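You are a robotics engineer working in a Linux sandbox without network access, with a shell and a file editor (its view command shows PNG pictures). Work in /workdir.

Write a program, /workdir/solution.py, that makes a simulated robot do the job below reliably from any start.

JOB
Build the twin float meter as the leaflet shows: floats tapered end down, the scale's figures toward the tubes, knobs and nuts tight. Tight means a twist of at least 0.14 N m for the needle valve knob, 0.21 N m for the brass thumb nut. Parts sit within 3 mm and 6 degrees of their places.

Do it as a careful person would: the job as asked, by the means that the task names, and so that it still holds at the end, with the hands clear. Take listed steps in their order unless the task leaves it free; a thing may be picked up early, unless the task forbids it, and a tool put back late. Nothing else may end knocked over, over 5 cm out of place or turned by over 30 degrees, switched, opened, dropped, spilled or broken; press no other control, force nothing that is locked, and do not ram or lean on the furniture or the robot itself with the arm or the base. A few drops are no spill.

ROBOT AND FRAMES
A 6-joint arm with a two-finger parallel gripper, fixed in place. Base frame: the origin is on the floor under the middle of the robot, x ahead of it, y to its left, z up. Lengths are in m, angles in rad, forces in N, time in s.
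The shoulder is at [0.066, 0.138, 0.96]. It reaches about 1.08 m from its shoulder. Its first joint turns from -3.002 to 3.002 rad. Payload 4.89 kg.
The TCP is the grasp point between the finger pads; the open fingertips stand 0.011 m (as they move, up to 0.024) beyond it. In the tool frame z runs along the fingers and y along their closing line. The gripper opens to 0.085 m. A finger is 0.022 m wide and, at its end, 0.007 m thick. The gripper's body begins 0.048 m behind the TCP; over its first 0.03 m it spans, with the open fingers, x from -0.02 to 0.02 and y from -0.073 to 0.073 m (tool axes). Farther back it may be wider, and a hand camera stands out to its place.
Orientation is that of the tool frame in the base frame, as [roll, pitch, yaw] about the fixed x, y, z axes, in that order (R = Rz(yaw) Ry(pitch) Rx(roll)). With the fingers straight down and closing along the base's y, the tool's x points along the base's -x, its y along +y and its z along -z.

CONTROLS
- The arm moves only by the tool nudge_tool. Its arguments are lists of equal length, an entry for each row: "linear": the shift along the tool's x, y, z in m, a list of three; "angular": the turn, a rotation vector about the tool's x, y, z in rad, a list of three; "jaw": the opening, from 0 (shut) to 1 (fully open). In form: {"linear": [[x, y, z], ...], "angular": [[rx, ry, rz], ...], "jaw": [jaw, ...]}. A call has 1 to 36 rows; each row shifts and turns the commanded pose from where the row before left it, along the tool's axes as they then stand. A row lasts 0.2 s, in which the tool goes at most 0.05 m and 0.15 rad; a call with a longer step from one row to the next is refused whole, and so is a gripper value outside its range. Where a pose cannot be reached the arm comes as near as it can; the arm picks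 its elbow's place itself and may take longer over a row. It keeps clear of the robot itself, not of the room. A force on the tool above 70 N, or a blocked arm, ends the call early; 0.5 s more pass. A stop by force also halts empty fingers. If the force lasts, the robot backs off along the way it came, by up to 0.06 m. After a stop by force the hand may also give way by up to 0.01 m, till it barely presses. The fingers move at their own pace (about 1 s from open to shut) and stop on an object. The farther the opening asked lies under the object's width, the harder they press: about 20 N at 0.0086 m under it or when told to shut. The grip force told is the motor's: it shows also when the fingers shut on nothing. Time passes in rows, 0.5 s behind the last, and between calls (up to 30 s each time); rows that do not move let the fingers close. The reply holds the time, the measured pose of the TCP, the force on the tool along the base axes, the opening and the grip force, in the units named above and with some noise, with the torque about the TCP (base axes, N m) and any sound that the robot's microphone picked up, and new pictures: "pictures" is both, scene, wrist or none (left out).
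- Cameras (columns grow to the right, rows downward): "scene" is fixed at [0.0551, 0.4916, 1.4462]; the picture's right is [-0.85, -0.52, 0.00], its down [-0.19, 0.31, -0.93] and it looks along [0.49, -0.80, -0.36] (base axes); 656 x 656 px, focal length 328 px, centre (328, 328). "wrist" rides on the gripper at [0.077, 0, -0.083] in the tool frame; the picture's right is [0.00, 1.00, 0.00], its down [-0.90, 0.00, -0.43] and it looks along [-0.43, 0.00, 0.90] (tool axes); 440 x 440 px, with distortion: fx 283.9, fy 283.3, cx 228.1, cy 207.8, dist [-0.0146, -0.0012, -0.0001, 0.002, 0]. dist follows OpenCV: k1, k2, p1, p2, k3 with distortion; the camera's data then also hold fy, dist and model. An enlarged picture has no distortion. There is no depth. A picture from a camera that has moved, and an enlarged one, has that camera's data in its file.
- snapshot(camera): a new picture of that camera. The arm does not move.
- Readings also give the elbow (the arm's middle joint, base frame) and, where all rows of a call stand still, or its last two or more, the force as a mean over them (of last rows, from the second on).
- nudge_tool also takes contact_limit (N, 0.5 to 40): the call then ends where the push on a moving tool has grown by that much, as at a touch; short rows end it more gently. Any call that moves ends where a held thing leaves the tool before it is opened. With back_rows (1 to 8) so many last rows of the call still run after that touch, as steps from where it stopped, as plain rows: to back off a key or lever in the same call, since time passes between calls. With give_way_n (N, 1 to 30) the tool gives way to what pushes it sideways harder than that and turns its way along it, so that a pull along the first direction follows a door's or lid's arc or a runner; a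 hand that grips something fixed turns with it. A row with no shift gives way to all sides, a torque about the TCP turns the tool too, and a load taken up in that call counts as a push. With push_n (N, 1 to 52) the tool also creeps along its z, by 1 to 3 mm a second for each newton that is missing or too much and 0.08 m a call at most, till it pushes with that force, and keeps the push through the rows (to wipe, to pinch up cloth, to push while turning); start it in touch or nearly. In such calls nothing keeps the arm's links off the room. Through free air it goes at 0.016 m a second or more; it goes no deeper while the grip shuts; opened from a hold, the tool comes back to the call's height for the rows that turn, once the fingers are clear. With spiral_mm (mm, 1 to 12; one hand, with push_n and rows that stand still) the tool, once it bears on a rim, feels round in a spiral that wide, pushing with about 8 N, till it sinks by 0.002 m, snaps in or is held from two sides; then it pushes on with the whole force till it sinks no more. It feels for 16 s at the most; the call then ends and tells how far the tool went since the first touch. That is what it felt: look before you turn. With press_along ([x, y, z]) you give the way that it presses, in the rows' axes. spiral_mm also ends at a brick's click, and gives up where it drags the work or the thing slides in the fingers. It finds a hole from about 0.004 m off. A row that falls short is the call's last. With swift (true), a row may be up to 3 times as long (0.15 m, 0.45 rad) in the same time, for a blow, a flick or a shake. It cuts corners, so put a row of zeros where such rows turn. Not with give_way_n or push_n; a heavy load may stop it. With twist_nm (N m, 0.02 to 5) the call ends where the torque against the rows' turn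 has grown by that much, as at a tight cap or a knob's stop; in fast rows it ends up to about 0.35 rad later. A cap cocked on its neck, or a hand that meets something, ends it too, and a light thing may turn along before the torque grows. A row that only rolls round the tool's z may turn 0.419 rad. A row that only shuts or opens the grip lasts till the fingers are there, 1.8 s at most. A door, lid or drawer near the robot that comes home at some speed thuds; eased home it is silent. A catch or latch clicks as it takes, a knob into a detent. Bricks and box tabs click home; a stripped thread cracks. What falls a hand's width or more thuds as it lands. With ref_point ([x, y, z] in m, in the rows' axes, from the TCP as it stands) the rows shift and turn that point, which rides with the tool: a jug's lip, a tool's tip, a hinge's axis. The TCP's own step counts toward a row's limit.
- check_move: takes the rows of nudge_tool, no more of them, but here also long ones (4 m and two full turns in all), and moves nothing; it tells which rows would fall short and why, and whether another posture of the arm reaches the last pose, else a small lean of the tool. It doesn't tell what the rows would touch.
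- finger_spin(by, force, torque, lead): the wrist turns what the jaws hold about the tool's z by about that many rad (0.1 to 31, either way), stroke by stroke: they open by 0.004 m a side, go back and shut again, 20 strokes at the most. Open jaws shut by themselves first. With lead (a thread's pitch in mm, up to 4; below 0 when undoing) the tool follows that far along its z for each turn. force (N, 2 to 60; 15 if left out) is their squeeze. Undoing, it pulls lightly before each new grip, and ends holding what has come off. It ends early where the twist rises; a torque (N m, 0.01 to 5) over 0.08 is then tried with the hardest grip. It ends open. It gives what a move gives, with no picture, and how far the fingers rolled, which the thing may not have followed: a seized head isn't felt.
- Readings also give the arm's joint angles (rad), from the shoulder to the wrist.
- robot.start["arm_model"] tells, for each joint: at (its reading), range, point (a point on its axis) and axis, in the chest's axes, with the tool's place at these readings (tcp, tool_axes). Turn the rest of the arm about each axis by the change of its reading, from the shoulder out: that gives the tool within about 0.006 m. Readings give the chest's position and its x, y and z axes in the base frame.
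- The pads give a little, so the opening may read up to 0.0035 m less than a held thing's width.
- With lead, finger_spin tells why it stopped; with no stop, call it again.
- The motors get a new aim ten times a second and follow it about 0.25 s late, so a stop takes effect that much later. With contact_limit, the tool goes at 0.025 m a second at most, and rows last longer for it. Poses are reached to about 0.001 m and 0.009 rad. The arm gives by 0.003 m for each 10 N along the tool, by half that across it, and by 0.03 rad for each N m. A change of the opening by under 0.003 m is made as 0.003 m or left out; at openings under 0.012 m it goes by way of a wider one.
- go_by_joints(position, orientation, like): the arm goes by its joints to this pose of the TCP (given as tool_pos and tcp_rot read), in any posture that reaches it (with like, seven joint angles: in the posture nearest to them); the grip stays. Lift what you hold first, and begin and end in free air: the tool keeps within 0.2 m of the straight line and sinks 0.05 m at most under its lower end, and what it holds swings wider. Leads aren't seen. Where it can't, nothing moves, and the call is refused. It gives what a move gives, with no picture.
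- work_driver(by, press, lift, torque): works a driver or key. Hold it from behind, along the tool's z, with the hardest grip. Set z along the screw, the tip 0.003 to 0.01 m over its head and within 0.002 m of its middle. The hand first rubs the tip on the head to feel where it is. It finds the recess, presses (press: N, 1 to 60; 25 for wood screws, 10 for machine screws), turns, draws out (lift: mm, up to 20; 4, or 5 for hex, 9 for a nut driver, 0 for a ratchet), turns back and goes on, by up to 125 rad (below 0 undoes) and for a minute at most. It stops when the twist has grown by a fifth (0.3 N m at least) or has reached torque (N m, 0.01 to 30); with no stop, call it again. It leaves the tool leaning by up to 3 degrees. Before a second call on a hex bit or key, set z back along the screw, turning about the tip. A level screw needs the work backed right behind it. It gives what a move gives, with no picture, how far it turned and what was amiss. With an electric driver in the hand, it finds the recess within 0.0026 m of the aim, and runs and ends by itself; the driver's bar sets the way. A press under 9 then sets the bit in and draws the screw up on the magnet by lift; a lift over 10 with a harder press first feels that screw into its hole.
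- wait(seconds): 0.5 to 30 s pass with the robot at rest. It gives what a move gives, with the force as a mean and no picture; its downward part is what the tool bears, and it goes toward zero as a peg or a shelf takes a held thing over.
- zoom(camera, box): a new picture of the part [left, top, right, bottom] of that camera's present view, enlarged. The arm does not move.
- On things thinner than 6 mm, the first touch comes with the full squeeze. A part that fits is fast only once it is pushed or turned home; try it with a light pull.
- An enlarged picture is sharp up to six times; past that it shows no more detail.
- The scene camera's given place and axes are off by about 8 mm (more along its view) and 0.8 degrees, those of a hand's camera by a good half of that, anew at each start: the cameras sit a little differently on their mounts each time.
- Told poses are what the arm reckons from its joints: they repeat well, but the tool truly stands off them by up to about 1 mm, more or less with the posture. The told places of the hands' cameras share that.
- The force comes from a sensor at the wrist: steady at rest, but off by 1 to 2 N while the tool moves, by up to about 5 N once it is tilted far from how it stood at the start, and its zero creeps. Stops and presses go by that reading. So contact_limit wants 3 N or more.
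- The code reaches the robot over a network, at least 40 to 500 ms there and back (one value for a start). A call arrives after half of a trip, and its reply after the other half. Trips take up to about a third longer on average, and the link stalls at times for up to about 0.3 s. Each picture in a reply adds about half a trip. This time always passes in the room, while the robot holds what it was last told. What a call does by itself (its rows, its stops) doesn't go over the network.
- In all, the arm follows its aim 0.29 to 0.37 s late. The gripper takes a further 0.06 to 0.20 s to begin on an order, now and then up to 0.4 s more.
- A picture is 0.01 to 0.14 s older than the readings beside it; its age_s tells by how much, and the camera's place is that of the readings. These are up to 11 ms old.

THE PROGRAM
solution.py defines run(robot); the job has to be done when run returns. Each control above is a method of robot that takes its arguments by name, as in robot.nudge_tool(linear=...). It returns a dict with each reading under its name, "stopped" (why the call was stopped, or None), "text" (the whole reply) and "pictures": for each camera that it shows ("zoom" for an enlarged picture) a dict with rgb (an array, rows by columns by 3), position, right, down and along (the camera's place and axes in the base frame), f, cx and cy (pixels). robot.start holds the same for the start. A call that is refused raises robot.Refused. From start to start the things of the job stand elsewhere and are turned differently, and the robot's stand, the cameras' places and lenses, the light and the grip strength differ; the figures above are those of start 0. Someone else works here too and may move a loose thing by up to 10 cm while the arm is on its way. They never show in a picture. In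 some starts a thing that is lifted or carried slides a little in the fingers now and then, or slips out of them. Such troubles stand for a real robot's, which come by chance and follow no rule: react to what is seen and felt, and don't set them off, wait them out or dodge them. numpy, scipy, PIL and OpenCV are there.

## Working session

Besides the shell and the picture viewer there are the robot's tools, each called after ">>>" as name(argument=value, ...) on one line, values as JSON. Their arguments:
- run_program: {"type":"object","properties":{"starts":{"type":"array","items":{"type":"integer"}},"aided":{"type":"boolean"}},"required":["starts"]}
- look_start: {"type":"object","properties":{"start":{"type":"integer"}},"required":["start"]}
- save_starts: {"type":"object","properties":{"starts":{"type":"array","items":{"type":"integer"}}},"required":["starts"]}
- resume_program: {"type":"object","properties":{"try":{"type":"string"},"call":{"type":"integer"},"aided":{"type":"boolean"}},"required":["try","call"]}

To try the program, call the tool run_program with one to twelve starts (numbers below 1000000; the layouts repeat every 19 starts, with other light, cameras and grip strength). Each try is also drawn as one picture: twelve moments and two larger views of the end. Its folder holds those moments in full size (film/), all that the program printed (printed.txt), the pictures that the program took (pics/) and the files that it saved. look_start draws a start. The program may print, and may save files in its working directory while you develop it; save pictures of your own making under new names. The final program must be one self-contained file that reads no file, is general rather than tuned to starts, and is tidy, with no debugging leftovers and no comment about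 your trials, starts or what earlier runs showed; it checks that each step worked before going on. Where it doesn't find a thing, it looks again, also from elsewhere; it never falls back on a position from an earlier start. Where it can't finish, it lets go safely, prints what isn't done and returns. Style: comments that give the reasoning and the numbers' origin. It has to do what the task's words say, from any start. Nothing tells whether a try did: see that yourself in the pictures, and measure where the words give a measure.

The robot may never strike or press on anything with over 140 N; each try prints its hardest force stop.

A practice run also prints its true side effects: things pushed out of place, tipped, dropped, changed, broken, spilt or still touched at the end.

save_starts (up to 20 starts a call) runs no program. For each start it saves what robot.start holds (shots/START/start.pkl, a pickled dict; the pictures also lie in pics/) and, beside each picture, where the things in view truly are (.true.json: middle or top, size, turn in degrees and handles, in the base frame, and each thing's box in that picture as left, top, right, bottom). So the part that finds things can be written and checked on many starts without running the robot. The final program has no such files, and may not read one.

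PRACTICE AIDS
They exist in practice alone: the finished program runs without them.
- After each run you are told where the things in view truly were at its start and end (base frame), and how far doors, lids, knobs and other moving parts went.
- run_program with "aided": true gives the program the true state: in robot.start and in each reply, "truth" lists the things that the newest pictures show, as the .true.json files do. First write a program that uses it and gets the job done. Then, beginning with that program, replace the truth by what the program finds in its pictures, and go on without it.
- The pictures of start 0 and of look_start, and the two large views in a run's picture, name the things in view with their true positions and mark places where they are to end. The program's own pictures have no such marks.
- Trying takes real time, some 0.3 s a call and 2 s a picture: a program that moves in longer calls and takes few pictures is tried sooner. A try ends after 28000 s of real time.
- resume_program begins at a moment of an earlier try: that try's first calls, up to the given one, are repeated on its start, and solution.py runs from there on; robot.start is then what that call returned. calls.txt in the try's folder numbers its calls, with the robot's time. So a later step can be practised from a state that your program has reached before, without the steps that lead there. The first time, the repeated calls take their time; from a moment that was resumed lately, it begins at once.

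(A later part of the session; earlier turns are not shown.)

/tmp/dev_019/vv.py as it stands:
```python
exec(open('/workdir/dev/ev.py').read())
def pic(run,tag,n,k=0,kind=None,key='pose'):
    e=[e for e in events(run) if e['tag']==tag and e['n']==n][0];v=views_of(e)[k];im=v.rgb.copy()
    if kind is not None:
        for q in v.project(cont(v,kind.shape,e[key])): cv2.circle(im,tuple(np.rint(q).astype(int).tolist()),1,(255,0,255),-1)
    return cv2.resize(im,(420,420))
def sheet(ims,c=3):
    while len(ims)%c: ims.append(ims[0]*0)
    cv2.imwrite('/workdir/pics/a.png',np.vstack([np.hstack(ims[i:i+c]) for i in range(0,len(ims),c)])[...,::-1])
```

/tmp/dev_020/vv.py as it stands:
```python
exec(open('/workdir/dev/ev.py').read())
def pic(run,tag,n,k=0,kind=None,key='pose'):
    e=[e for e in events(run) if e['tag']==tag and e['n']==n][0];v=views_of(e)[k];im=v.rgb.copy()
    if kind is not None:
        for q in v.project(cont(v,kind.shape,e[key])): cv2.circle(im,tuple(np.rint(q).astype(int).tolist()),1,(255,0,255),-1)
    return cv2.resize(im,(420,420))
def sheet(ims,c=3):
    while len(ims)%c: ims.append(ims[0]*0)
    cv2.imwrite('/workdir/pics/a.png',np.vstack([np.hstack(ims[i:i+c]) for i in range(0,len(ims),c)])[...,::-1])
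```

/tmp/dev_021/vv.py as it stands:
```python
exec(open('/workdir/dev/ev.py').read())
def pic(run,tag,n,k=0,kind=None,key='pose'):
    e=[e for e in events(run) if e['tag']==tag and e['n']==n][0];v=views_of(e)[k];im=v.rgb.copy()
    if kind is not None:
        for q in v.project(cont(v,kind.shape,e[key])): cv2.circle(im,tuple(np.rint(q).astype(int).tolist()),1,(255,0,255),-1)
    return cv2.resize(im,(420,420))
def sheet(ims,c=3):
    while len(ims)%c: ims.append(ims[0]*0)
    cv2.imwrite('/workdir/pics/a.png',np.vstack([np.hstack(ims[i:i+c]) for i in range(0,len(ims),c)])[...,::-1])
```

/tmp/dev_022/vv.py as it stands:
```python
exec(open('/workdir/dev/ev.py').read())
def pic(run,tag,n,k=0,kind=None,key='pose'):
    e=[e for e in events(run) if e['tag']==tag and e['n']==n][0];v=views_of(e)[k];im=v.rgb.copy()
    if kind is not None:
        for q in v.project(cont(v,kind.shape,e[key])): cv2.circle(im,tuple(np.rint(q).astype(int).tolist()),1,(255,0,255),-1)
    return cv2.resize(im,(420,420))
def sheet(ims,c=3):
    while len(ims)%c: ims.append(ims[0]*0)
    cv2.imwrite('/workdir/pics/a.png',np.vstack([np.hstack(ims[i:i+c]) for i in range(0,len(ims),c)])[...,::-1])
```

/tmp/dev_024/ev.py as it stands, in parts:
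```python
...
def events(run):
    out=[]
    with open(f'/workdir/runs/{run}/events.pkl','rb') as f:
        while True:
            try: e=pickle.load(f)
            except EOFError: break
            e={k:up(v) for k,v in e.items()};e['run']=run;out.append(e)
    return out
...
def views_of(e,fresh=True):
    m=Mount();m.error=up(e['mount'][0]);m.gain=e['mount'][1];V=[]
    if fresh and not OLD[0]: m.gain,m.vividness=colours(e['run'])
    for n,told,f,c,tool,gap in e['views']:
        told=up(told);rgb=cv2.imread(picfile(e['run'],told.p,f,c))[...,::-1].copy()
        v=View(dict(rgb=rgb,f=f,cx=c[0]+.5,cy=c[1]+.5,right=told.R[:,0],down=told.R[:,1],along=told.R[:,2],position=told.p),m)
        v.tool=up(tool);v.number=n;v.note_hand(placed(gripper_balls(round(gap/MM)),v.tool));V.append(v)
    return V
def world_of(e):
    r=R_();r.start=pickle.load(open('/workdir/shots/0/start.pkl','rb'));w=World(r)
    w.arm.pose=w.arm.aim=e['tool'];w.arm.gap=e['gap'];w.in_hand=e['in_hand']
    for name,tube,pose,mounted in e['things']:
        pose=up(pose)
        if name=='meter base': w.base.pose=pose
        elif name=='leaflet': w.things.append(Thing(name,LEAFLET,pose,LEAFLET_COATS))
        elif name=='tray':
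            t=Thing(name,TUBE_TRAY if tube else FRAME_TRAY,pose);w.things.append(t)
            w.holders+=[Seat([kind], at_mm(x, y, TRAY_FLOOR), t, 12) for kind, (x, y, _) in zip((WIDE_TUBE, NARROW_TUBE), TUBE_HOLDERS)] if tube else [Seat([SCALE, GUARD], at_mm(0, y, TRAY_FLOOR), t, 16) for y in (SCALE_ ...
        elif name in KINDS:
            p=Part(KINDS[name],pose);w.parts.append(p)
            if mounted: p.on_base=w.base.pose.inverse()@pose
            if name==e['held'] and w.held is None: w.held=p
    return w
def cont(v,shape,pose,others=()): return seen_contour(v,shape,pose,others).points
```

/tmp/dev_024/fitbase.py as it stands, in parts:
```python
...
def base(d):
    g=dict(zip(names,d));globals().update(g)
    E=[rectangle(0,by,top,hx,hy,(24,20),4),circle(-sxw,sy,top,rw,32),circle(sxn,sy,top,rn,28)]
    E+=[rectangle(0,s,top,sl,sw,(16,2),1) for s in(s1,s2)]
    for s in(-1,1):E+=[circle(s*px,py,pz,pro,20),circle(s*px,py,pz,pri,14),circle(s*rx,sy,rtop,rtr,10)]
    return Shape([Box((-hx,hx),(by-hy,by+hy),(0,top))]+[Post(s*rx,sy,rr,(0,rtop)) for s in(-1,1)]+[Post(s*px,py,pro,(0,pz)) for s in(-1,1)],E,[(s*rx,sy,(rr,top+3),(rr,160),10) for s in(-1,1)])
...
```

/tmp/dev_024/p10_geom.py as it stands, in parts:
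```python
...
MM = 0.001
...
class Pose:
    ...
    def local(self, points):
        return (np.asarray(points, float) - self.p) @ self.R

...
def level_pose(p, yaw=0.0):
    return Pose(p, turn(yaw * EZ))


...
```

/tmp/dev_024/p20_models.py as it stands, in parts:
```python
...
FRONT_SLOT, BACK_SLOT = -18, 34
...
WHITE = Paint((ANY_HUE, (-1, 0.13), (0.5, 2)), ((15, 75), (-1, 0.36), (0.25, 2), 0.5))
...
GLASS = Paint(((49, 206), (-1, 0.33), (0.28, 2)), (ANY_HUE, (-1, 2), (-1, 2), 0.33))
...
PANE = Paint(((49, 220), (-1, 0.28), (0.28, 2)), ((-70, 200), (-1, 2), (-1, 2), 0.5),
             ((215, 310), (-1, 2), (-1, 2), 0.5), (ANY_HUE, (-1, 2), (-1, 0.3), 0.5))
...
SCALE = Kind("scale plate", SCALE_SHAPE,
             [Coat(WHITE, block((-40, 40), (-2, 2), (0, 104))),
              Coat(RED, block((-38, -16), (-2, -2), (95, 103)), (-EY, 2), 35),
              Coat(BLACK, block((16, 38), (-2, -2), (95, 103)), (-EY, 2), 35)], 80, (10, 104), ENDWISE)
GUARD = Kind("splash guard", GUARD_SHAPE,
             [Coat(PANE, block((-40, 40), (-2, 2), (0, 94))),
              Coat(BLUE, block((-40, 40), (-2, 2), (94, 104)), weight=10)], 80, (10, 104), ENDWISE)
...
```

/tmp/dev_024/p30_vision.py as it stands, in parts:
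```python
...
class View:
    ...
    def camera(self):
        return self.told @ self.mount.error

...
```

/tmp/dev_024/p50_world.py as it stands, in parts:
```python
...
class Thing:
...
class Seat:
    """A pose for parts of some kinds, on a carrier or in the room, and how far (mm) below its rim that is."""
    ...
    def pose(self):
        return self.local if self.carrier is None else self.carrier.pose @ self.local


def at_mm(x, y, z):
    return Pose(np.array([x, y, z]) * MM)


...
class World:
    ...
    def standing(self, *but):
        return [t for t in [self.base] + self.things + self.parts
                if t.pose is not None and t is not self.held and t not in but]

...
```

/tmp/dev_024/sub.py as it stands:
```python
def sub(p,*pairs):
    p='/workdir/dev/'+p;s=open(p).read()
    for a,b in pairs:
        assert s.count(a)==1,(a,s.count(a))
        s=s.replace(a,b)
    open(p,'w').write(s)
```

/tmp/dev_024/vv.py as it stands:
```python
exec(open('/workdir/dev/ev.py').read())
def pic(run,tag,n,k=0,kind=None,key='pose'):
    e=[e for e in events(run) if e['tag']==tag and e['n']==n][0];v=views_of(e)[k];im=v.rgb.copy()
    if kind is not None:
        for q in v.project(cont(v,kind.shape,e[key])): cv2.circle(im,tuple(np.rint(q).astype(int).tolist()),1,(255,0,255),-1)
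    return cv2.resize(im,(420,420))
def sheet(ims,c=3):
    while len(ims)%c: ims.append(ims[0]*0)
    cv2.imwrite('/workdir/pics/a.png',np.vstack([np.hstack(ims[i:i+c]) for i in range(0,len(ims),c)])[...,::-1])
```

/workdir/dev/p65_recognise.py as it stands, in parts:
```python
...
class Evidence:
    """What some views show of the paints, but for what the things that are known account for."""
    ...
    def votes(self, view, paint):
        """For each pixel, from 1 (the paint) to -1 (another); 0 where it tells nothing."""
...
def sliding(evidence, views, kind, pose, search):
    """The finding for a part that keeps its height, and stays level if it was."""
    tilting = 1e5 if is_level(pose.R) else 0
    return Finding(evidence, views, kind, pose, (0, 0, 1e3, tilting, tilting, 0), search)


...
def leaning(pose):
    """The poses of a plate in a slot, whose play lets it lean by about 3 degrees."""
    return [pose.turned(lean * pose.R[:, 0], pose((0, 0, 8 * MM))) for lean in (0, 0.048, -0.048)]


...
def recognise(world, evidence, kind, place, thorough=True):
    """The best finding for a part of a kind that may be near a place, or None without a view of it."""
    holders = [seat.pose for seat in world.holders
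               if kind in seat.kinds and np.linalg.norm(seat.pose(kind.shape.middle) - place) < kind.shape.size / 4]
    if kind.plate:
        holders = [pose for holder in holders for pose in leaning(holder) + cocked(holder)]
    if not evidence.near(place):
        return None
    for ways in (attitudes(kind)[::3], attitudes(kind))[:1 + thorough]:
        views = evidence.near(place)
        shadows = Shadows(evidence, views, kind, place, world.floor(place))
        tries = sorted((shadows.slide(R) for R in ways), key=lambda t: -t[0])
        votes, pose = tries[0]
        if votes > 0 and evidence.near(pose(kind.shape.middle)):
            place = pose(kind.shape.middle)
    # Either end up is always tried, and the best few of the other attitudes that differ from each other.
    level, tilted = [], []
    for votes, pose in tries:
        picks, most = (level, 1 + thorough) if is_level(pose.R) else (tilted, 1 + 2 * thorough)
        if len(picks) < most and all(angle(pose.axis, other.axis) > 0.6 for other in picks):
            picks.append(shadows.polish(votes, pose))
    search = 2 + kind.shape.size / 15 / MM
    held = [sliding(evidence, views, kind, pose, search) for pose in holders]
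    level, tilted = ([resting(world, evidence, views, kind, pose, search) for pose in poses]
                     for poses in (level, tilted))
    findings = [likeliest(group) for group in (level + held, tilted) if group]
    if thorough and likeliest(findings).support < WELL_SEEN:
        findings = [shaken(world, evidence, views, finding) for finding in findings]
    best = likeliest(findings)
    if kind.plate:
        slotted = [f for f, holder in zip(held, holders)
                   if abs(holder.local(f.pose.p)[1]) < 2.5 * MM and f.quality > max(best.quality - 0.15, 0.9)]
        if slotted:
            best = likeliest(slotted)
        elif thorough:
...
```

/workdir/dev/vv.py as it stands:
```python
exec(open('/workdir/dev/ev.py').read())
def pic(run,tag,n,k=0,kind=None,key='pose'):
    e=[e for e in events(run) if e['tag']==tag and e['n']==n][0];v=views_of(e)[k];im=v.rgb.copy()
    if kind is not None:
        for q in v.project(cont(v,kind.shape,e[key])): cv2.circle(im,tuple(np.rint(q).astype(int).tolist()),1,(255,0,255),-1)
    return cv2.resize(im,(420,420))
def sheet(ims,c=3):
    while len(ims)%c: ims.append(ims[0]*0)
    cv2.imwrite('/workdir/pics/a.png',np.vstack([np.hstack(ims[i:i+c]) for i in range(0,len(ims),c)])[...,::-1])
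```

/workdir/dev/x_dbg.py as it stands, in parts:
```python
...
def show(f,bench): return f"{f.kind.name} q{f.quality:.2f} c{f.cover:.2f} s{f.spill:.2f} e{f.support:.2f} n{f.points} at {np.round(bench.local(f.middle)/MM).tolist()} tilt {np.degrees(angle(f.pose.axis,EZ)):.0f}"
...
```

```bash
cd /workdir/dev; cat > /tmp/e1.py <<'E'
exec(open('/workdir/dev/sub.py').read())
sub('p65_recognise.py',
('''    holders = [seat.pose for seat in world.holders
               if kind in seat.kinds and np.linalg.norm(seat.pose(kind.shape.middle) - place) < kind.shape.size / 4]
    if kind.plate:
''','''    seats = [seat for seat in world.holders
             if kind in seat.kinds and np.linalg.norm(seat.pose(kind.shape.middle) - place) < kind.shape.size / 4]
    holders = [seat.pose for seat in seats]
    if kind.plate:
'''),
('''    held = [sliding(evidence, views, kind, pose, search) for pose in holders]
''','''    held = [sliding(evidence, views, kind, pose, search) for pose in holders]
    for finding in held if any(seat.carrier is world.base for seat in seats) else ():
        # Before the white block and the tubes its paint tells nothing, so there its edges count double.
        finding.quality = max(finding.quality, 2 * finding.support)
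'''))
sub('ev.py',("""            if name==e['held'] and w.held is None: w.held=p
""","""            if name==e['held'] and w.held is None: w.held=p
    w.holders.append(Seat([SCALE], at_mm(0, FRONT_SLOT, 24), w.base, 16))
"""))
E
python3 /tmp/e1.py; cat > /tmp/a2.py <<'E'
exec(open('/workdir/dev/vv.py').read())
def say(*a): pass
for run in sorted(glob.glob('/workdir/runs/02[2-5]_start*')):
    run=run.split('/')[-1]
    try: A=events(run)
    except Exception: continue
    for e in A:
        if e['tag']!='inspect' or 'scale plate' not in e['kinds']: continue
        w=world_of(e)
        if np.linalg.norm(w.base.pose.local(e['place'])-np.array([0,-18,76])*MM)>0.03: continue
        w.attitude=w.base.pose.R;V=views_of(e)
        f=recognise(w,Evidence(V,w.standing()),SCALE,e['place']);print(run,e['n'],len(V),show(f,w.base.pose),(w.base.pose.R.T@f.pose.R[:,1]).round(1),flush=True)
# false cases: pictures of the meter without a scale in the front slot
for run in ('024_start1016','024_start1021','023_start1010','023_start1011'):
    for e in events(run):
        if e['tag'] in('final','examine') and len(e['views'])>=1:
            w=world_of(e);w.attitude=w.base.pose.R;V=views_of(e)
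            w.parts=[p for p in w.parts if p.kind not in(SCALE,GUARD)]
            f=recognise(w,Evidence(V,w.standing()),SCALE,w.base.pose(np.array([0,-18,76])*MM));print('neg',run,e['tag'],e['n'],len(V),f and show(f,w.base.pose),flush=True)
E
OMP_NUM_THREADS=1 python3 /tmp/a2.py
```

```text
022_start114 411 2 scale plate q1.11 c0.57 s0.00 e0.54 n85 at [0.0, -18.0, 76.0] tilt 0 [0. 1. 0.]
022_start114 413 3 scale plate q1.45 c0.89 s0.00 e0.55 n243 at [0.0, -18.0, 76.0] tilt 0 [-0.  1.  0.]
022_start114 451 2 scale plate q1.28 c0.75 s0.00 e0.53 n169 at [1.0, -18.0, 76.0] tilt 0 [-0.  1.  0.]
022_start114 525 2 scale plate q1.12 c0.59 s0.00 e0.53 n169 at [0.0, -18.0, 76.0] tilt 0 [-0.  1.  0.]
025_start204 208 2 scale plate q0.95 c0.02 s0.01 e0.48 n169 at [0.0, -18.0, 76.0] tilt 180 [-0.  1.  0.]
025_start208 158 2 scale plate q1.12 c0.54 s0.00 e0.56 n169 at [0.0, -18.0, 76.0] tilt 0 [-0.  1.  0.]
025_start208 160 3 scale plate q1.17 c0.51 s0.00 e0.59 n241 at [0.0, -18.0, 76.0] tilt 0 [-0.  1.  0.]
025_start213 247 2 scale plate q1.11 c0.16 s0.00 e0.56 n169 at [1.0, -18.0, 76.0] tilt 0 [-0.  1.  0.]
025_start213 281 2 scale plate q1.11 c0.16 s0.00 e0.55 n169 at [1.0, -18.0, 76.0] tilt 0 [-0.  1.  0.]
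025_start213 359 2 scale plate q1.13 c0.17 s0.00 e0.57 n169 at [1.0, -18.0, 76.0] tilt 0 [-0.  1.  0.]
025_start216 246 2 scale plate q0.56 c0.69 s0.00 e0.24 n40 at [-78.0, -96.0, 60.0] tilt 22 [-1.   0.1  0.1]
025_start216 567 2 scale plate q0.73 c0.86 s0.00 e0.25 n44 at [153.0, -32.0, 59.0] tilt 52 [ 0.3  0.8 -0.5]
025_start216 601 2 scale plate q1.00 c0.03 s0.01 e0.50 n85 at [-1.0, -16.0, 76.0] tilt 178 [-0.  1. -0.]
025_start216 613 2 scale plate q0.93 c0.02 s0.00 e0.46 n169 at [-1.0, -16.0, 76.0] tilt 178 [-0.  1. -0.]
025_start216 695 2 scale plate q0.93 c0.02 s0.00 e0.47 n169 at [-0.0, -16.0, 76.0] tilt 178 [ 0.  1. -0.]
025_start226 458 2 scale plate q0.37 c0.04 s0.00 e0.33 n175 at [-1.0, 11.0, 85.0] tilt 35 [0.  0.8 0.6]
025_start226 492 2 scale plate q0.34 c0.04 s0.00 e0.30 n174 at [-0.0, 11.0, 86.0] tilt 35 [0.  0.8 0.6]
neg 024_start1016 final 656 1 scale plate q1.23 c0.00 s0.00 e0.62 n85 at [0.0, -18.0, 76.0] tilt 180
neg 024_start1016 final 658 1 scale plate q1.13 c0.00 s0.07 e0.56 n85 at [-0.0, -18.0, 76.0] tilt 180
neg 024_start1021 examine 871 2 scale plate q1.16 c0.00 s0.00 e0.58 n160 at [1.0, -19.0, 76.0] tilt 180
neg 024_start1021 examine 878 2 scale plate q1.15 c0.00 s0.00 e0.58 n80 at [1.0, -18.0, 76.0] tilt 180
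neg 024_start1021 examine 895 2 scale plate q1.21 c0.00 s0.00 e0.61 n81 at [0.0, -17.0, 76.0] tilt 179
neg 024_start1021 examine 908 2 scale plate q1.18 c0.00 s0.00 e0.59 n80 at [1.0, -19.0, 76.0] tilt 180
neg 024_start1021 examine 921 2 scale plate q1.15 c0.00 s0.00 e0.58 n160 at [1.0, -19.0, 76.0] tilt 180
neg 024_start1021 examine 934 2 scale plate q1.23 c0.00 s0.00 e0.62 n81 at [0.0, -17.0, 76.0] tilt 178
neg 024_start1021 examine 993 2 scale plate q1.14 c0.00 s0.00 e0.57 n80 at [1.0, -19.0, 76.0] tilt 180
neg 024_start1021 examine 1052 2 scale plate q1.14 c0.00 s0.00 e0.57 n80 at [1.0, -19.0, 76.0] tilt 180
neg 024_start1021 examine 1065 2 scale plate q1.14 c0.00 s0.00 e0.57 n80 at [1.0, -18.0, 76.0] tilt 180
neg 024_start1021 examine 1124 2 scale plate q1.22 c0.00 s0.00 e0.61 n81 at [-0.0, -17.0, 76.0] tilt 178
neg 024_start1021 examine 1137 2 scale plate q1.24 c0.00 s0.00 e0.62 n81 at [0.0, -18.0, 76.0] tilt 179
neg 024_start1021 examine 1150 2 scale plate q1.16 c0.00 s0.00 e0.58 n160 at [1.0, -18.0, 76.0] tilt 180
neg 024_start1021 final 1160 1 scale plate q1.37 c0.01 s0.01 e0.68 n85 at [-1.0, -17.0, 76.0] tilt 179
neg 024_start1021 final 1162 1 scale plate q1.19 c0.03 s0.00 e0.59 n85 at [1.0, -18.0, 76.0] tilt 180
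neg 023_start1010 final 612 1 scale plate q0.60 c0.62 s0.19 e0.18 n97 at [-79.0, -61.0, 84.0] tilt 6
neg 023_start1010 final 614 1 scale plate q0.65 c0.43 s0.03 e0.25 n73 at [5.0, -12.0, 62.0] tilt 99
neg 023_start1011 final 649 1 scale plate q1.15 c0.04 s0.01 e0.58 n85 at [-0.0, -17.0, 76.0] tilt 180
neg 023_start1011 final 651 1 scale plate q0.21 c0.00 s0.00 e0.21 n42 at [54.0, 73.0, 121.0] tilt 35
```

```bash
cd /workdir/dev; cat > /tmp/a2.py <<'E'
exec(open('/workdir/dev/vv.py').read())
def say(*a): pass
def trial(w,V,tag):
    slot=w.base.pose@at_mm(0,FRONT_SLOT,24);eye=np.mean([v.camera.p for v in V],0);mid=slot(SCALE.shape.middle)
    known=[Thing(t.name,t.shape,t.pose,t.coats if isinstance(t,Part) and t.kind.coats[0].paint not in(GLASS,PANE) and np.linalg.norm(t.middle-eye)<np.linalg.norm(mid-eye) else ()) for t in w.standing()]
    ev=Evidence(V,known);out=[]
    for search in (3,10.7):
        F=[sliding(ev,V,SCALE,p,search) for s in (slot,slot@level_pose((0,0,0),np.pi)) for p in leaning(s)]
        f=max(F,key=lambda f:f.quality);out.append(show(f,w.base.pose)[12:])
    print(tag,*out,sep=' | ',flush=True)
for run in sorted(glob.glob('/workdir/runs/02[2-5]_start*')):
    run=run.split('/')[-1]
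    try: A=events(run)
    except Exception: continue
    for e in A:
        if e['tag']!='inspect': continue
        w=world_of(e)
        if np.linalg.norm(w.base.pose.local(e['place'])-np.array([0,-18,76])*MM)>0.05: continue
        trial(w,views_of(e),f"{run} {e['n']} {e['kinds'][0][:8]}")
for run in ('024_start1016','024_start1017','023_start1010','023_start1011'):
    A=events(run)
    for e in [e for e in A if e['tag']=='base' and not any(t[0]=='splash guard' and t[3] for t in e['things']) and e['held'] not in ('splash guard','scale plate')][-3:]:
        trial(world_of(e),views_of(e),f"neg {run} {e['n']}")
E
OMP_NUM_THREADS=1 python3 /tmp/a2.py
```

```text
022_start114 124 narrow f | q0.05 c0.80 s0.84 e0.11 n68 at [1.0, -22.0, 76.0] tilt 2 | q0.10 c0.82 s0.83 e0.12 n78 at [3.0, -19.0, 76.0] tilt 2
022_start114 411 scale pl | q0.61 c0.90 s0.83 e0.53 n169 at [0.0, -18.0, 76.0] tilt 0 | q0.61 c0.90 s0.83 e0.53 n169 at [0.0, -18.0, 76.0] tilt 0
022_start114 413 scale pl | q0.73 c0.91 s0.73 e0.56 n243 at [0.0, -18.0, 76.0] tilt 0 | q0.74 c0.92 s0.74 e0.55 n243 at [0.0, -18.0, 76.0] tilt 0
022_start114 447 scale pl | q0.58 c0.90 s0.78 e0.47 n169 at [0.0, -18.0, 76.0] tilt 0 | q0.61 c0.91 s0.78 e0.48 n169 at [1.0, -18.0, 76.0] tilt 0
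022_start114 451 scale pl | q0.56 c0.90 s0.86 e0.52 n169 at [1.0, -18.0, 76.0] tilt 0 | q0.57 c0.90 s0.86 e0.53 n169 at [1.0, -18.0, 76.0] tilt 0
022_start114 525 scale pl | q0.65 c0.90 s0.77 e0.52 n169 at [0.0, -18.0, 76.0] tilt 0 | q0.66 c0.91 s0.77 e0.53 n169 at [0.0, -18.0, 76.0] tilt 0
022_start120 719 splash g | q0.34 c0.82 s0.59 e0.11 n134 at [1.0, -15.0, 76.0] tilt 7 | q0.31 c0.81 s0.70 e0.20 n133 at [-1.0, -8.0, 76.0] tilt 11
022_start122 583 splash g | q0.45 c0.80 s0.71 e0.35 n133 at [-2.0, -15.0, 76.0] tilt 0 | q0.69 c0.84 s0.49 e0.34 n133 at [-3.0, -11.0, 76.0] tilt 5
024_start1021 882 head blo | q0.39 c0.09 s0.22 e0.53 n96 at [0.0, -17.0, 76.0] tilt 5 | q0.38 c0.09 s0.24 e0.53 n96 at [0.0, -17.0, 76.0] tilt 5
024_start1021 886 head blo | q0.26 c0.25 s0.43 e0.44 n105 at [1.0, -19.0, 76.0] tilt 4 | q0.44 c0.20 s0.34 e0.62 n56 at [-0.0, -16.0, 76.0] tilt 3
024_start1021 888 head blo | q0.24 c0.23 s0.39 e0.41 n151 at [0.0, -18.0, 76.0] tilt 4 | q0.24 c0.33 s0.43 e0.36 n150 at [2.0, -20.0, 76.0] tilt 1
024_start1021 899 head blo | q0.54 c0.28 s0.43 e0.69 n80 at [0.0, -19.0, 76.0] tilt 0 | q0.37 c0.29 s0.44 e0.51 n82 at [-0.0, -19.0, 76.0] tilt 2
024_start1021 901 head blo | q0.45 c0.27 s0.45 e0.67 n82 at [-0.0, -19.0, 76.0] tilt 0 | q0.29 c0.20 s0.29 e0.38 n102 at [1.0, -16.0, 76.0] tilt 3
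024_start1021 912 head blo | q0.48 c0.24 s0.43 e0.67 n87 at [0.0, -19.0, 76.0] tilt 0 | q0.47 c0.17 s0.28 e0.58 n68 at [-0.0, -16.0, 76.0] tilt 3
024_start1021 914 head blo | q0.58 c0.24 s0.44 e0.78 n121 at [0.0, -19.0, 76.0] tilt 0 | q0.32 c0.16 s0.25 e0.64 n52 at [-0.0, -16.0, 76.0] tilt 3
024_start1021 925 head blo | q0.58 c0.24 s0.43 e0.76 n85 at [0.0, -19.0, 76.0] tilt 0 | q0.46 c0.17 s0.30 e0.74 n45 at [0.0, -16.0, 76.0] tilt 3
024_start1021 927 head blo | q0.53 c0.24 s0.44 e0.74 n90 at [0.0, -19.0, 76.0] tilt 0 | q0.19 c0.05 s0.24 e0.43 n83 at [-1.0, -16.0, 76.0] tilt 4
024_start1021 938 head blo | q0.41 c0.23 s0.43 e0.62 n81 at [0.0, -19.0, 76.0] tilt 1 | q0.38 c0.19 s0.22 e0.41 n89 at [1.0, -17.0, 76.0] tilt 6
024_start1021 940 head blo | q0.40 c0.23 s0.45 e0.62 n119 at [1.0, -19.0, 76.0] tilt 0 | q0.32 c0.19 s0.16 e0.30 n135 at [2.0, -16.0, 76.0] tilt 7
024_start1021 974 head blo | q0.42 c0.30 s0.44 e0.55 n64 at [1.0, -19.0, 76.0] tilt 1 | q0.34 c0.23 s0.34 e0.57 n44 at [-0.0, -16.0, 76.0] tilt 3
024_start1021 976 head blo | q0.28 c0.25 s0.35 e0.38 n142 at [1.0, -18.0, 76.0] tilt 4 | q0.27 c0.34 s0.43 e0.38 n150 at [2.0, -20.0, 76.0] tilt 0
024_start1021 980 head blo | q0.21 c0.03 s0.28 e0.64 n39 at [0.0, -16.0, 76.0] tilt 3 | q0.60 c0.16 s0.33 e0.78 n68 at [1.0, -19.0, 76.0] tilt 0
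024_start1021 984 head blo | q0.60 c0.28 s0.43 e0.76 n59 at [0.0, -19.0, 76.0] tilt 0 | q0.35 c0.30 s0.43 e0.49 n84 at [-0.0, -19.0, 76.0] tilt 2
024_start1021 986 head blo | q0.37 c0.25 s0.44 e0.63 n76 at [-0.0, -19.0, 76.0] tilt 1 | q0.22 c0.18 s0.25 e0.36 n68 at [0.0, -16.0, 76.0] tilt 3
024_start1021 997 head blo | q0.45 c0.27 s0.43 e0.62 n83 at [-0.0, -19.0, 76.0] tilt 0 | q0.29 c0.37 s0.40 e0.32 n108 at [-0.0, -22.0, 76.0] tilt 1
024_start1021 999 head blo | q0.46 c0.25 s0.45 e0.66 n97 at [0.0, -19.0, 76.0] tilt 0 | q0.19 c0.06 s0.29 e0.45 n90 at [-0.0, -16.0, 76.0] tilt 3
024_start1021 1033 head blo | q0.44 c0.22 s0.42 e0.64 n78 at [1.0, -19.0, 76.0] tilt 0 | q0.43 c0.14 s0.32 e0.62 n58 at [0.0, -17.0, 76.0] tilt 2
024_start1021 1035 head blo | q0.29 c0.23 s0.44 e0.50 n123 at [1.0, -19.0, 76.0] tilt 0 | q0.40 c0.15 s0.30 e0.60 n79 at [0.0, -16.0, 76.0] tilt 3
024_start1021 1039 head blo | q0.40 c0.04 s0.35 e0.75 n65 at [0.0, -17.0, 76.0] tilt 2 | q0.50 c0.11 s0.33 e0.73 n59 at [0.0, -17.0, 76.0] tilt 2
024_start1021 1043 head blo | q0.46 c0.19 s0.42 e0.70 n85 at [-0.0, -19.0, 76.0] tilt 0 | q0.37 c0.11 s0.34 e0.64 n54 at [1.0, -17.0, 76.0] tilt 2
024_start1021 1045 head blo | q0.47 c0.22 s0.44 e0.69 n111 at [-0.0, -19.0, 76.0] tilt 0 | q0.23 c0.14 s0.26 e0.36 n86 at [1.0, -16.0, 76.0] tilt 3
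024_start1021 1056 head blo | q0.38 c0.28 s0.43 e0.53 n61 at [-0.0, -19.0, 76.0] tilt 1 | q0.36 c0.30 s0.44 e0.50 n81 at [-0.0, -19.0, 76.0] tilt 2
024_start1021 1058 head blo | q0.40 c0.27 s0.44 e0.57 n94 at [0.0, -19.0, 76.0] tilt 0 | q0.19 c0.09 s0.44 e0.58 n93 at [-0.0, -19.0, 76.0] tilt 0
024_start1021 1069 head blo | q0.44 c0.21 s0.43 e0.66 n78 at [1.0, -19.0, 76.0] tilt 0 | q0.34 c0.16 s0.23 e0.41 n88 at [-0.0, -17.0, 76.0] tilt 6
024_start1021 1071 head blo | q0.28 c0.23 s0.45 e0.57 n72 at [0.0, -19.0, 76.0] tilt 0 | q0.36 c0.19 s0.20 e0.37 n133 at [1.0, -17.0, 76.0] tilt 7
024_start1021 1105 head blo | q0.17 c0.24 s0.43 e0.36 n90 at [1.0, -19.0, 76.0] tilt 3 | q0.28 c0.26 s0.44 e0.46 n92 at [1.0, -19.0, 76.0] tilt 2
024_start1021 1107 head blo | q0.26 c0.23 s0.42 e0.44 n141 at [1.0, -19.0, 76.0] tilt 4 | q0.27 c0.35 s0.42 e0.37 n151 at [2.0, -21.0, 76.0] tilt 1
024_start1021 1115 head blo | q0.38 c0.23 s0.39 e0.54 n73 at [-0.0, -18.0, 76.0] tilt 3 | q0.34 c0.28 s0.44 e0.49 n81 at [0.0, -19.0, 76.0] tilt 2
024_start1021 1117 head blo | q0.37 c0.24 s0.33 e0.46 n103 at [0.0, -17.0, 76.0] tilt 4 | q0.21 c0.19 s0.22 e0.26 n83 at [1.0, -15.0, 76.0] tilt 3
024_start1021 1128 head blo | q0.49 c0.14 s0.42 e0.76 n60 at [0.0, -19.0, 76.0] tilt 0 | q0.23 c0.07 s0.21 e0.40 n53 at [1.0, -16.0, 76.0] tilt 3
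024_start1021 1130 head blo | q0.32 c0.13 s0.27 e0.46 n97 at [0.0, -17.0, 76.0] tilt 4 | q0.22 c0.10 s0.23 e0.39 n78 at [1.0, -15.0, 76.0] tilt 3
024_start1021 1141 head blo | q0.36 c0.19 s0.43 e0.60 n63 at [0.0, -19.0, 76.0] tilt 0 | q0.22 c0.30 s0.38 e0.31 n91 at [1.0, -22.0, 76.0] tilt 0
024_start1021 1143 head blo | q0.37 c0.21 s0.45 e0.60 n110 at [1.0, -19.0, 76.0] tilt 0 | q0.20 c0.16 s0.22 e0.28 n130 at [2.0, -16.0, 76.0] tilt 6
024_start1021 1154 head blo | q0.48 c0.25 s0.43 e0.66 n75 at [1.0, -19.0, 76.0] tilt 0 | q0.36 c0.35 s0.39 e0.40 n93 at [1.0, -22.0, 76.0] tilt 0
024_start1021 1156 head blo | q0.38 c0.24 s0.45 e0.59 n89 at [1.0, -19.0, 76.0] tilt 0 | q0.39 c0.21 s0.19 e0.36 n134 at [1.0, -16.0, 76.0] tilt 7
025_start204 208 scale pl | q0.66 c0.87 s0.82 e0.60 n133 at [0.0, -18.0, 76.0] tilt 0 | q0.67 c0.87 s0.81 e0.61 n133 at [0.0, -18.0, 76.0] tilt 0
025_start204 340 splash g | q0.70 c0.93 s0.80 e0.57 n133 at [-0.0, -16.0, 76.0] tilt 2 | q0.70 c0.93 s0.80 e0.57 n133 at [-0.0, -16.0, 76.0] tilt 2
025_start208 158 scale pl | q0.41 c0.69 s0.83 e0.56 n169 at [0.0, -18.0, 76.0] tilt 0 | q0.42 c0.69 s0.83 e0.57 n169 at [0.0, -18.0, 76.0] tilt 0
025_start208 160 scale pl | q0.56 c0.70 s0.71 e0.57 n241 at [0.0, -18.0, 76.0] tilt 0 | q0.58 c0.70 s0.71 e0.59 n241 at [0.0, -18.0, 76.0] tilt 0
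025_start213 247 scale pl | q0.60 c0.87 s0.82 e0.56 n169 at [1.0, -18.0, 76.0] tilt 0 | q0.60 c0.87 s0.82 e0.56 n169 at [1.0, -18.0, 76.0] tilt 0
025_start213 281 scale pl | q0.60 c0.86 s0.82 e0.56 n169 at [1.0, -18.0, 76.0] tilt 0 | q0.60 c0.86 s0.82 e0.56 n169 at [1.0, -18.0, 76.0] tilt 0
025_start213 285 scale pl | q0.65 c0.86 s0.77 e0.57 n146 at [1.0, -18.0, 76.0] tilt 0 | q0.66 c0.86 s0.77 e0.57 n146 at [1.0, -18.0, 76.0] tilt 0
025_start213 359 scale pl | q0.60 c0.86 s0.83 e0.57 n169 at [1.0, -18.0, 76.0] tilt 0 | q0.60 c0.87 s0.83 e0.57 n169 at [1.0, -18.0, 76.0] tilt 0
025_start213 658 splash g | q0.56 c0.85 s0.82 e0.53 n169 at [0.0, -18.0, 76.0] tilt 0 | q0.56 c0.85 s0.82 e0.53 n169 at [0.0, -18.0, 76.0] tilt 0
025_start216 246 scale pl | q0.28 c0.89 s0.71 e0.10 n134 at [-2.0, -9.0, 76.0] tilt 6 | q0.43 c0.86 s0.55 e0.14 n133 at [-0.0, -9.0, 76.0] tilt 0
025_start216 567 scale pl | q0.90 c1.00 s0.66 e0.56 n133 at [-1.0, -16.0, 76.0] tilt 2 | q0.90 c1.00 s0.66 e0.56 n133 at [-1.0, -16.0, 76.0] tilt 2
025_start216 601 scale pl | q0.81 c0.99 s0.81 e0.62 n133 at [-1.0, -16.0, 76.0] tilt 2 | q0.81 c0.99 s0.81 e0.62 n133 at [-1.0, -16.0, 76.0] tilt 2
025_start216 605 scale pl | q0.79 c0.99 s0.82 e0.61 n133 at [-0.0, -16.0, 76.0] tilt 2 | q0.79 c0.99 s0.82 e0.61 n133 at [-0.0, -16.0, 76.0] tilt 2
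025_start216 613 scale pl | q0.75 c1.00 s0.84 e0.59 n133 at [-1.0, -16.0, 76.0] tilt 2 | q0.75 c1.00 s0.84 e0.59 n133 at [-1.0, -16.0, 76.0] tilt 2
025_start216 691 scale pl | q0.81 c0.99 s0.75 e0.57 n104 at [-0.0, -16.0, 76.0] tilt 2 | q0.83 c0.99 s0.75 e0.59 n104 at [-0.0, -16.0, 76.0] tilt 2
025_start216 695 scale pl | q0.82 c1.00 s0.77 e0.59 n133 at [-0.0, -16.0, 76.0] tilt 2 | q0.82 c1.00 s0.77 e0.59 n133 at [-0.0, -16.0, 76.0] tilt 2
025_start222 456 splash g | q0.58 c0.83 s0.62 e0.38 n133 at [-0.0, -13.0, 76.0] tilt 3 | q0.62 c0.87 s0.57 e0.33 n133 at [1.0, -9.0, 76.0] tilt 6
025_start226 458 scale pl | q0.46 c0.82 s0.79 e0.43 n169 at [0.0, -18.0, 76.0] tilt 0 | q0.46 c0.82 s0.79 e0.43 n169 at [0.0, -18.0, 76.0] tilt 0
025_start226 492 scale pl | q0.42 c0.82 s0.76 e0.37 n169 at [0.0, -18.0, 76.0] tilt 0 | q0.43 c0.86 s0.77 e0.34 n169 at [0.0, -18.0, 76.0] tilt 1
neg 024_start1016 354 | q0.45 c0.82 s0.87 e0.50 n59 at [0.0, -18.0, 76.0] tilt 0 | q0.54 c0.92 s0.83 e0.45 n56 at [-4.0, -14.0, 76.0] tilt 2
neg 024_start1016 372 | q0.48 c0.80 s0.70 e0.37 n77 at [-3.0, -14.0, 76.0] tilt 3 | q0.55 c0.78 s0.68 e0.45 n68 at [-7.0, -14.0, 76.0] tilt 7
neg 024_start1016 391 | q0.38 c0.83 s0.81 e0.36 n69 at [-3.0, -20.0, 76.0] tilt 0 | q0.58 c0.84 s0.73 e0.47 n80 at [-1.0, -15.0, 76.0] tilt 4
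neg 024_start1017 369 | q0.53 c0.79 s0.68 e0.41 n81 at [4.0, -14.0, 76.0] tilt 2 | q0.58 c0.82 s0.81 e0.57 n79 at [-2.0, -19.0, 76.0] tilt 2
neg 024_start1017 387 | q0.42 c0.91 s0.97 e0.48 n64 at [-8.0, -19.0, 76.0] tilt 0 | q0.43 c0.91 s0.97 e0.49 n64 at [-7.0, -19.0, 76.0] tilt 0
neg 024_start1017 407 | q0.46 c0.82 s0.80 e0.44 n84 at [-3.0, -19.0, 76.0] tilt 0 | q0.52 c0.81 s0.80 e0.51 n63 at [-0.0, -19.0, 76.0] tilt 4
neg 023_start1010 340 | q0.58 c0.77 s0.53 e0.34 n63 at [6.0, -14.0, 76.0] tilt 7 | q0.60 c0.75 s0.52 e0.37 n78 at [8.0, -14.0, 76.0] tilt 9
neg 023_start1010 358 | q0.28 c0.70 s0.99 e0.56 n50 at [-4.0, -18.0, 76.0] tilt 0 | q0.32 c0.97 s0.96 e0.31 n38 at [3.0, -15.0, 76.0] tilt 3
neg 023_start1010 377 | q0.24 c0.06 s0.03 e0.22 n59 at [-2.0, -16.0, 76.0] tilt 4 | q0.48 c0.22 s0.01 e0.28 n44 at [-4.0, -8.0, 76.0] tilt 5
neg 023_start1011 338 | q0.58 c0.71 s0.55 e0.41 n87 at [4.0, -17.0, 76.0] tilt 9 | q0.58 c0.71 s0.55 e0.42 n87 at [4.0, -18.0, 76.0] tilt 8
neg 023_start1011 356 | q0.51 c0.80 s0.67 e0.39 n82 at [-2.0, -15.0, 76.0] tilt 3 | q0.37 c0.79 s0.70 e0.28 n65 at [-5.0, -15.0, 76.0] tilt 5
neg 023_start1011 397 | q0.68 c0.88 s0.38 e0.19 n34 at [-0.0, -18.0, 76.0] tilt 5 | q0.51 c0.78 s0.58 e0.39 n22 at [9.0, -10.0, 76.0] tilt 0
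```

```bash
cd /workdir/dev; grep -n "def blocked" -A22 p10_geom.py; cat > /tmp/a3.py <<'E'
exec(open('/workdir/dev/vv.py').read())
def say(*a): pass
ims=[]
for run,n in (('025_start208',310),('025_start208',384),('025_start222',119),('025_start222',161)):
    e=[e for e in events(run) if e['tag']=='inspect' and e['n']==n][0];V=views_of(e);w=world_of(e)
    ev=Evidence(V,w.standing())
    for v in V[:2]:
        vt=ev.votes(v,WHITE);ims.append(cv2.resize(np.dstack([np.clip(-vt,0,1)*255,np.clip(vt,0,1)*255,v.rgb.mean(2)*0.5]).astype(np.uint8),(330,330)))
    if '208' in run:
        v=V[0];s=v.side/330
        for x,y in ((230,100),(200,130),(260,70),(170,190)): print(v.hsv[int(y*s),int(x*s)].round(2))
sheet(ims,4)
E
OMP_NUM_THREADS=1 python3 /tmp/a3.py
```

```text
201:def blocked(points, eye, solid, pose=None, skin=0.15 * MM):
202-    """Which of the points are hidden from the eye by the solid, which stands at the pose."""
203-    if pose is not None:
204-        points, eye = pose.local(points), pose.local(eye)
205-    ray = eye - points
206-    length = np.linalg.norm(ray, axis=1)
207-    ray = ray / length[:, None]
208-    with np.errstate(divide="ignore", invalid="ignore"):
209-        a, b = (solid.low - MM - points) / ray, (solid.high + MM - points) / ray
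210-    enter = np.maximum(np.nanmax(np.minimum(a, b), 1), 0.4 * MM)
211-    leave = np.minimum(np.nanmin(np.maximum(a, b), 1), length)
212-    hidden = np.zeros(len(points), bool)
213-    near = np.flatnonzero(enter < leave)
214-    if len(near):
215-        # The steps are closest where the ray sets out, since a point's own body hides it there.
216-        t = enter[near, None] + (leave - enter)[near, None] * np.linspace(0, 1, 22) ** 1.5
217-        hidden[near] = (solid.distance(points[near, None] + t[..., None] * ray[near, None]) < -skin).any(1)
218-    return hidden
219-
220-
221-class Shape:
222-    """A thing made of simple solids, all opaque unless told otherwise, with the edges by which it is recognised."""
223-
[1.0921e+02 2.0000e-02 4.2000e-01]
[5.355e+01 5.000e-02 4.100e-01]
[1.9676e+02 8.0000e-02 4.0000e-01]
[1.0253e+02 2.0000e-02 4.1000e-01]
[1.9105e+02 5.0000e-02 4.1000e-01]
[6.208e+01 4.000e-02 4.400e-01]
[2.0043e+02 1.0000e-02 5.5000e-01]
[7.353e+01 3.000e-02 4.300e-01]
```

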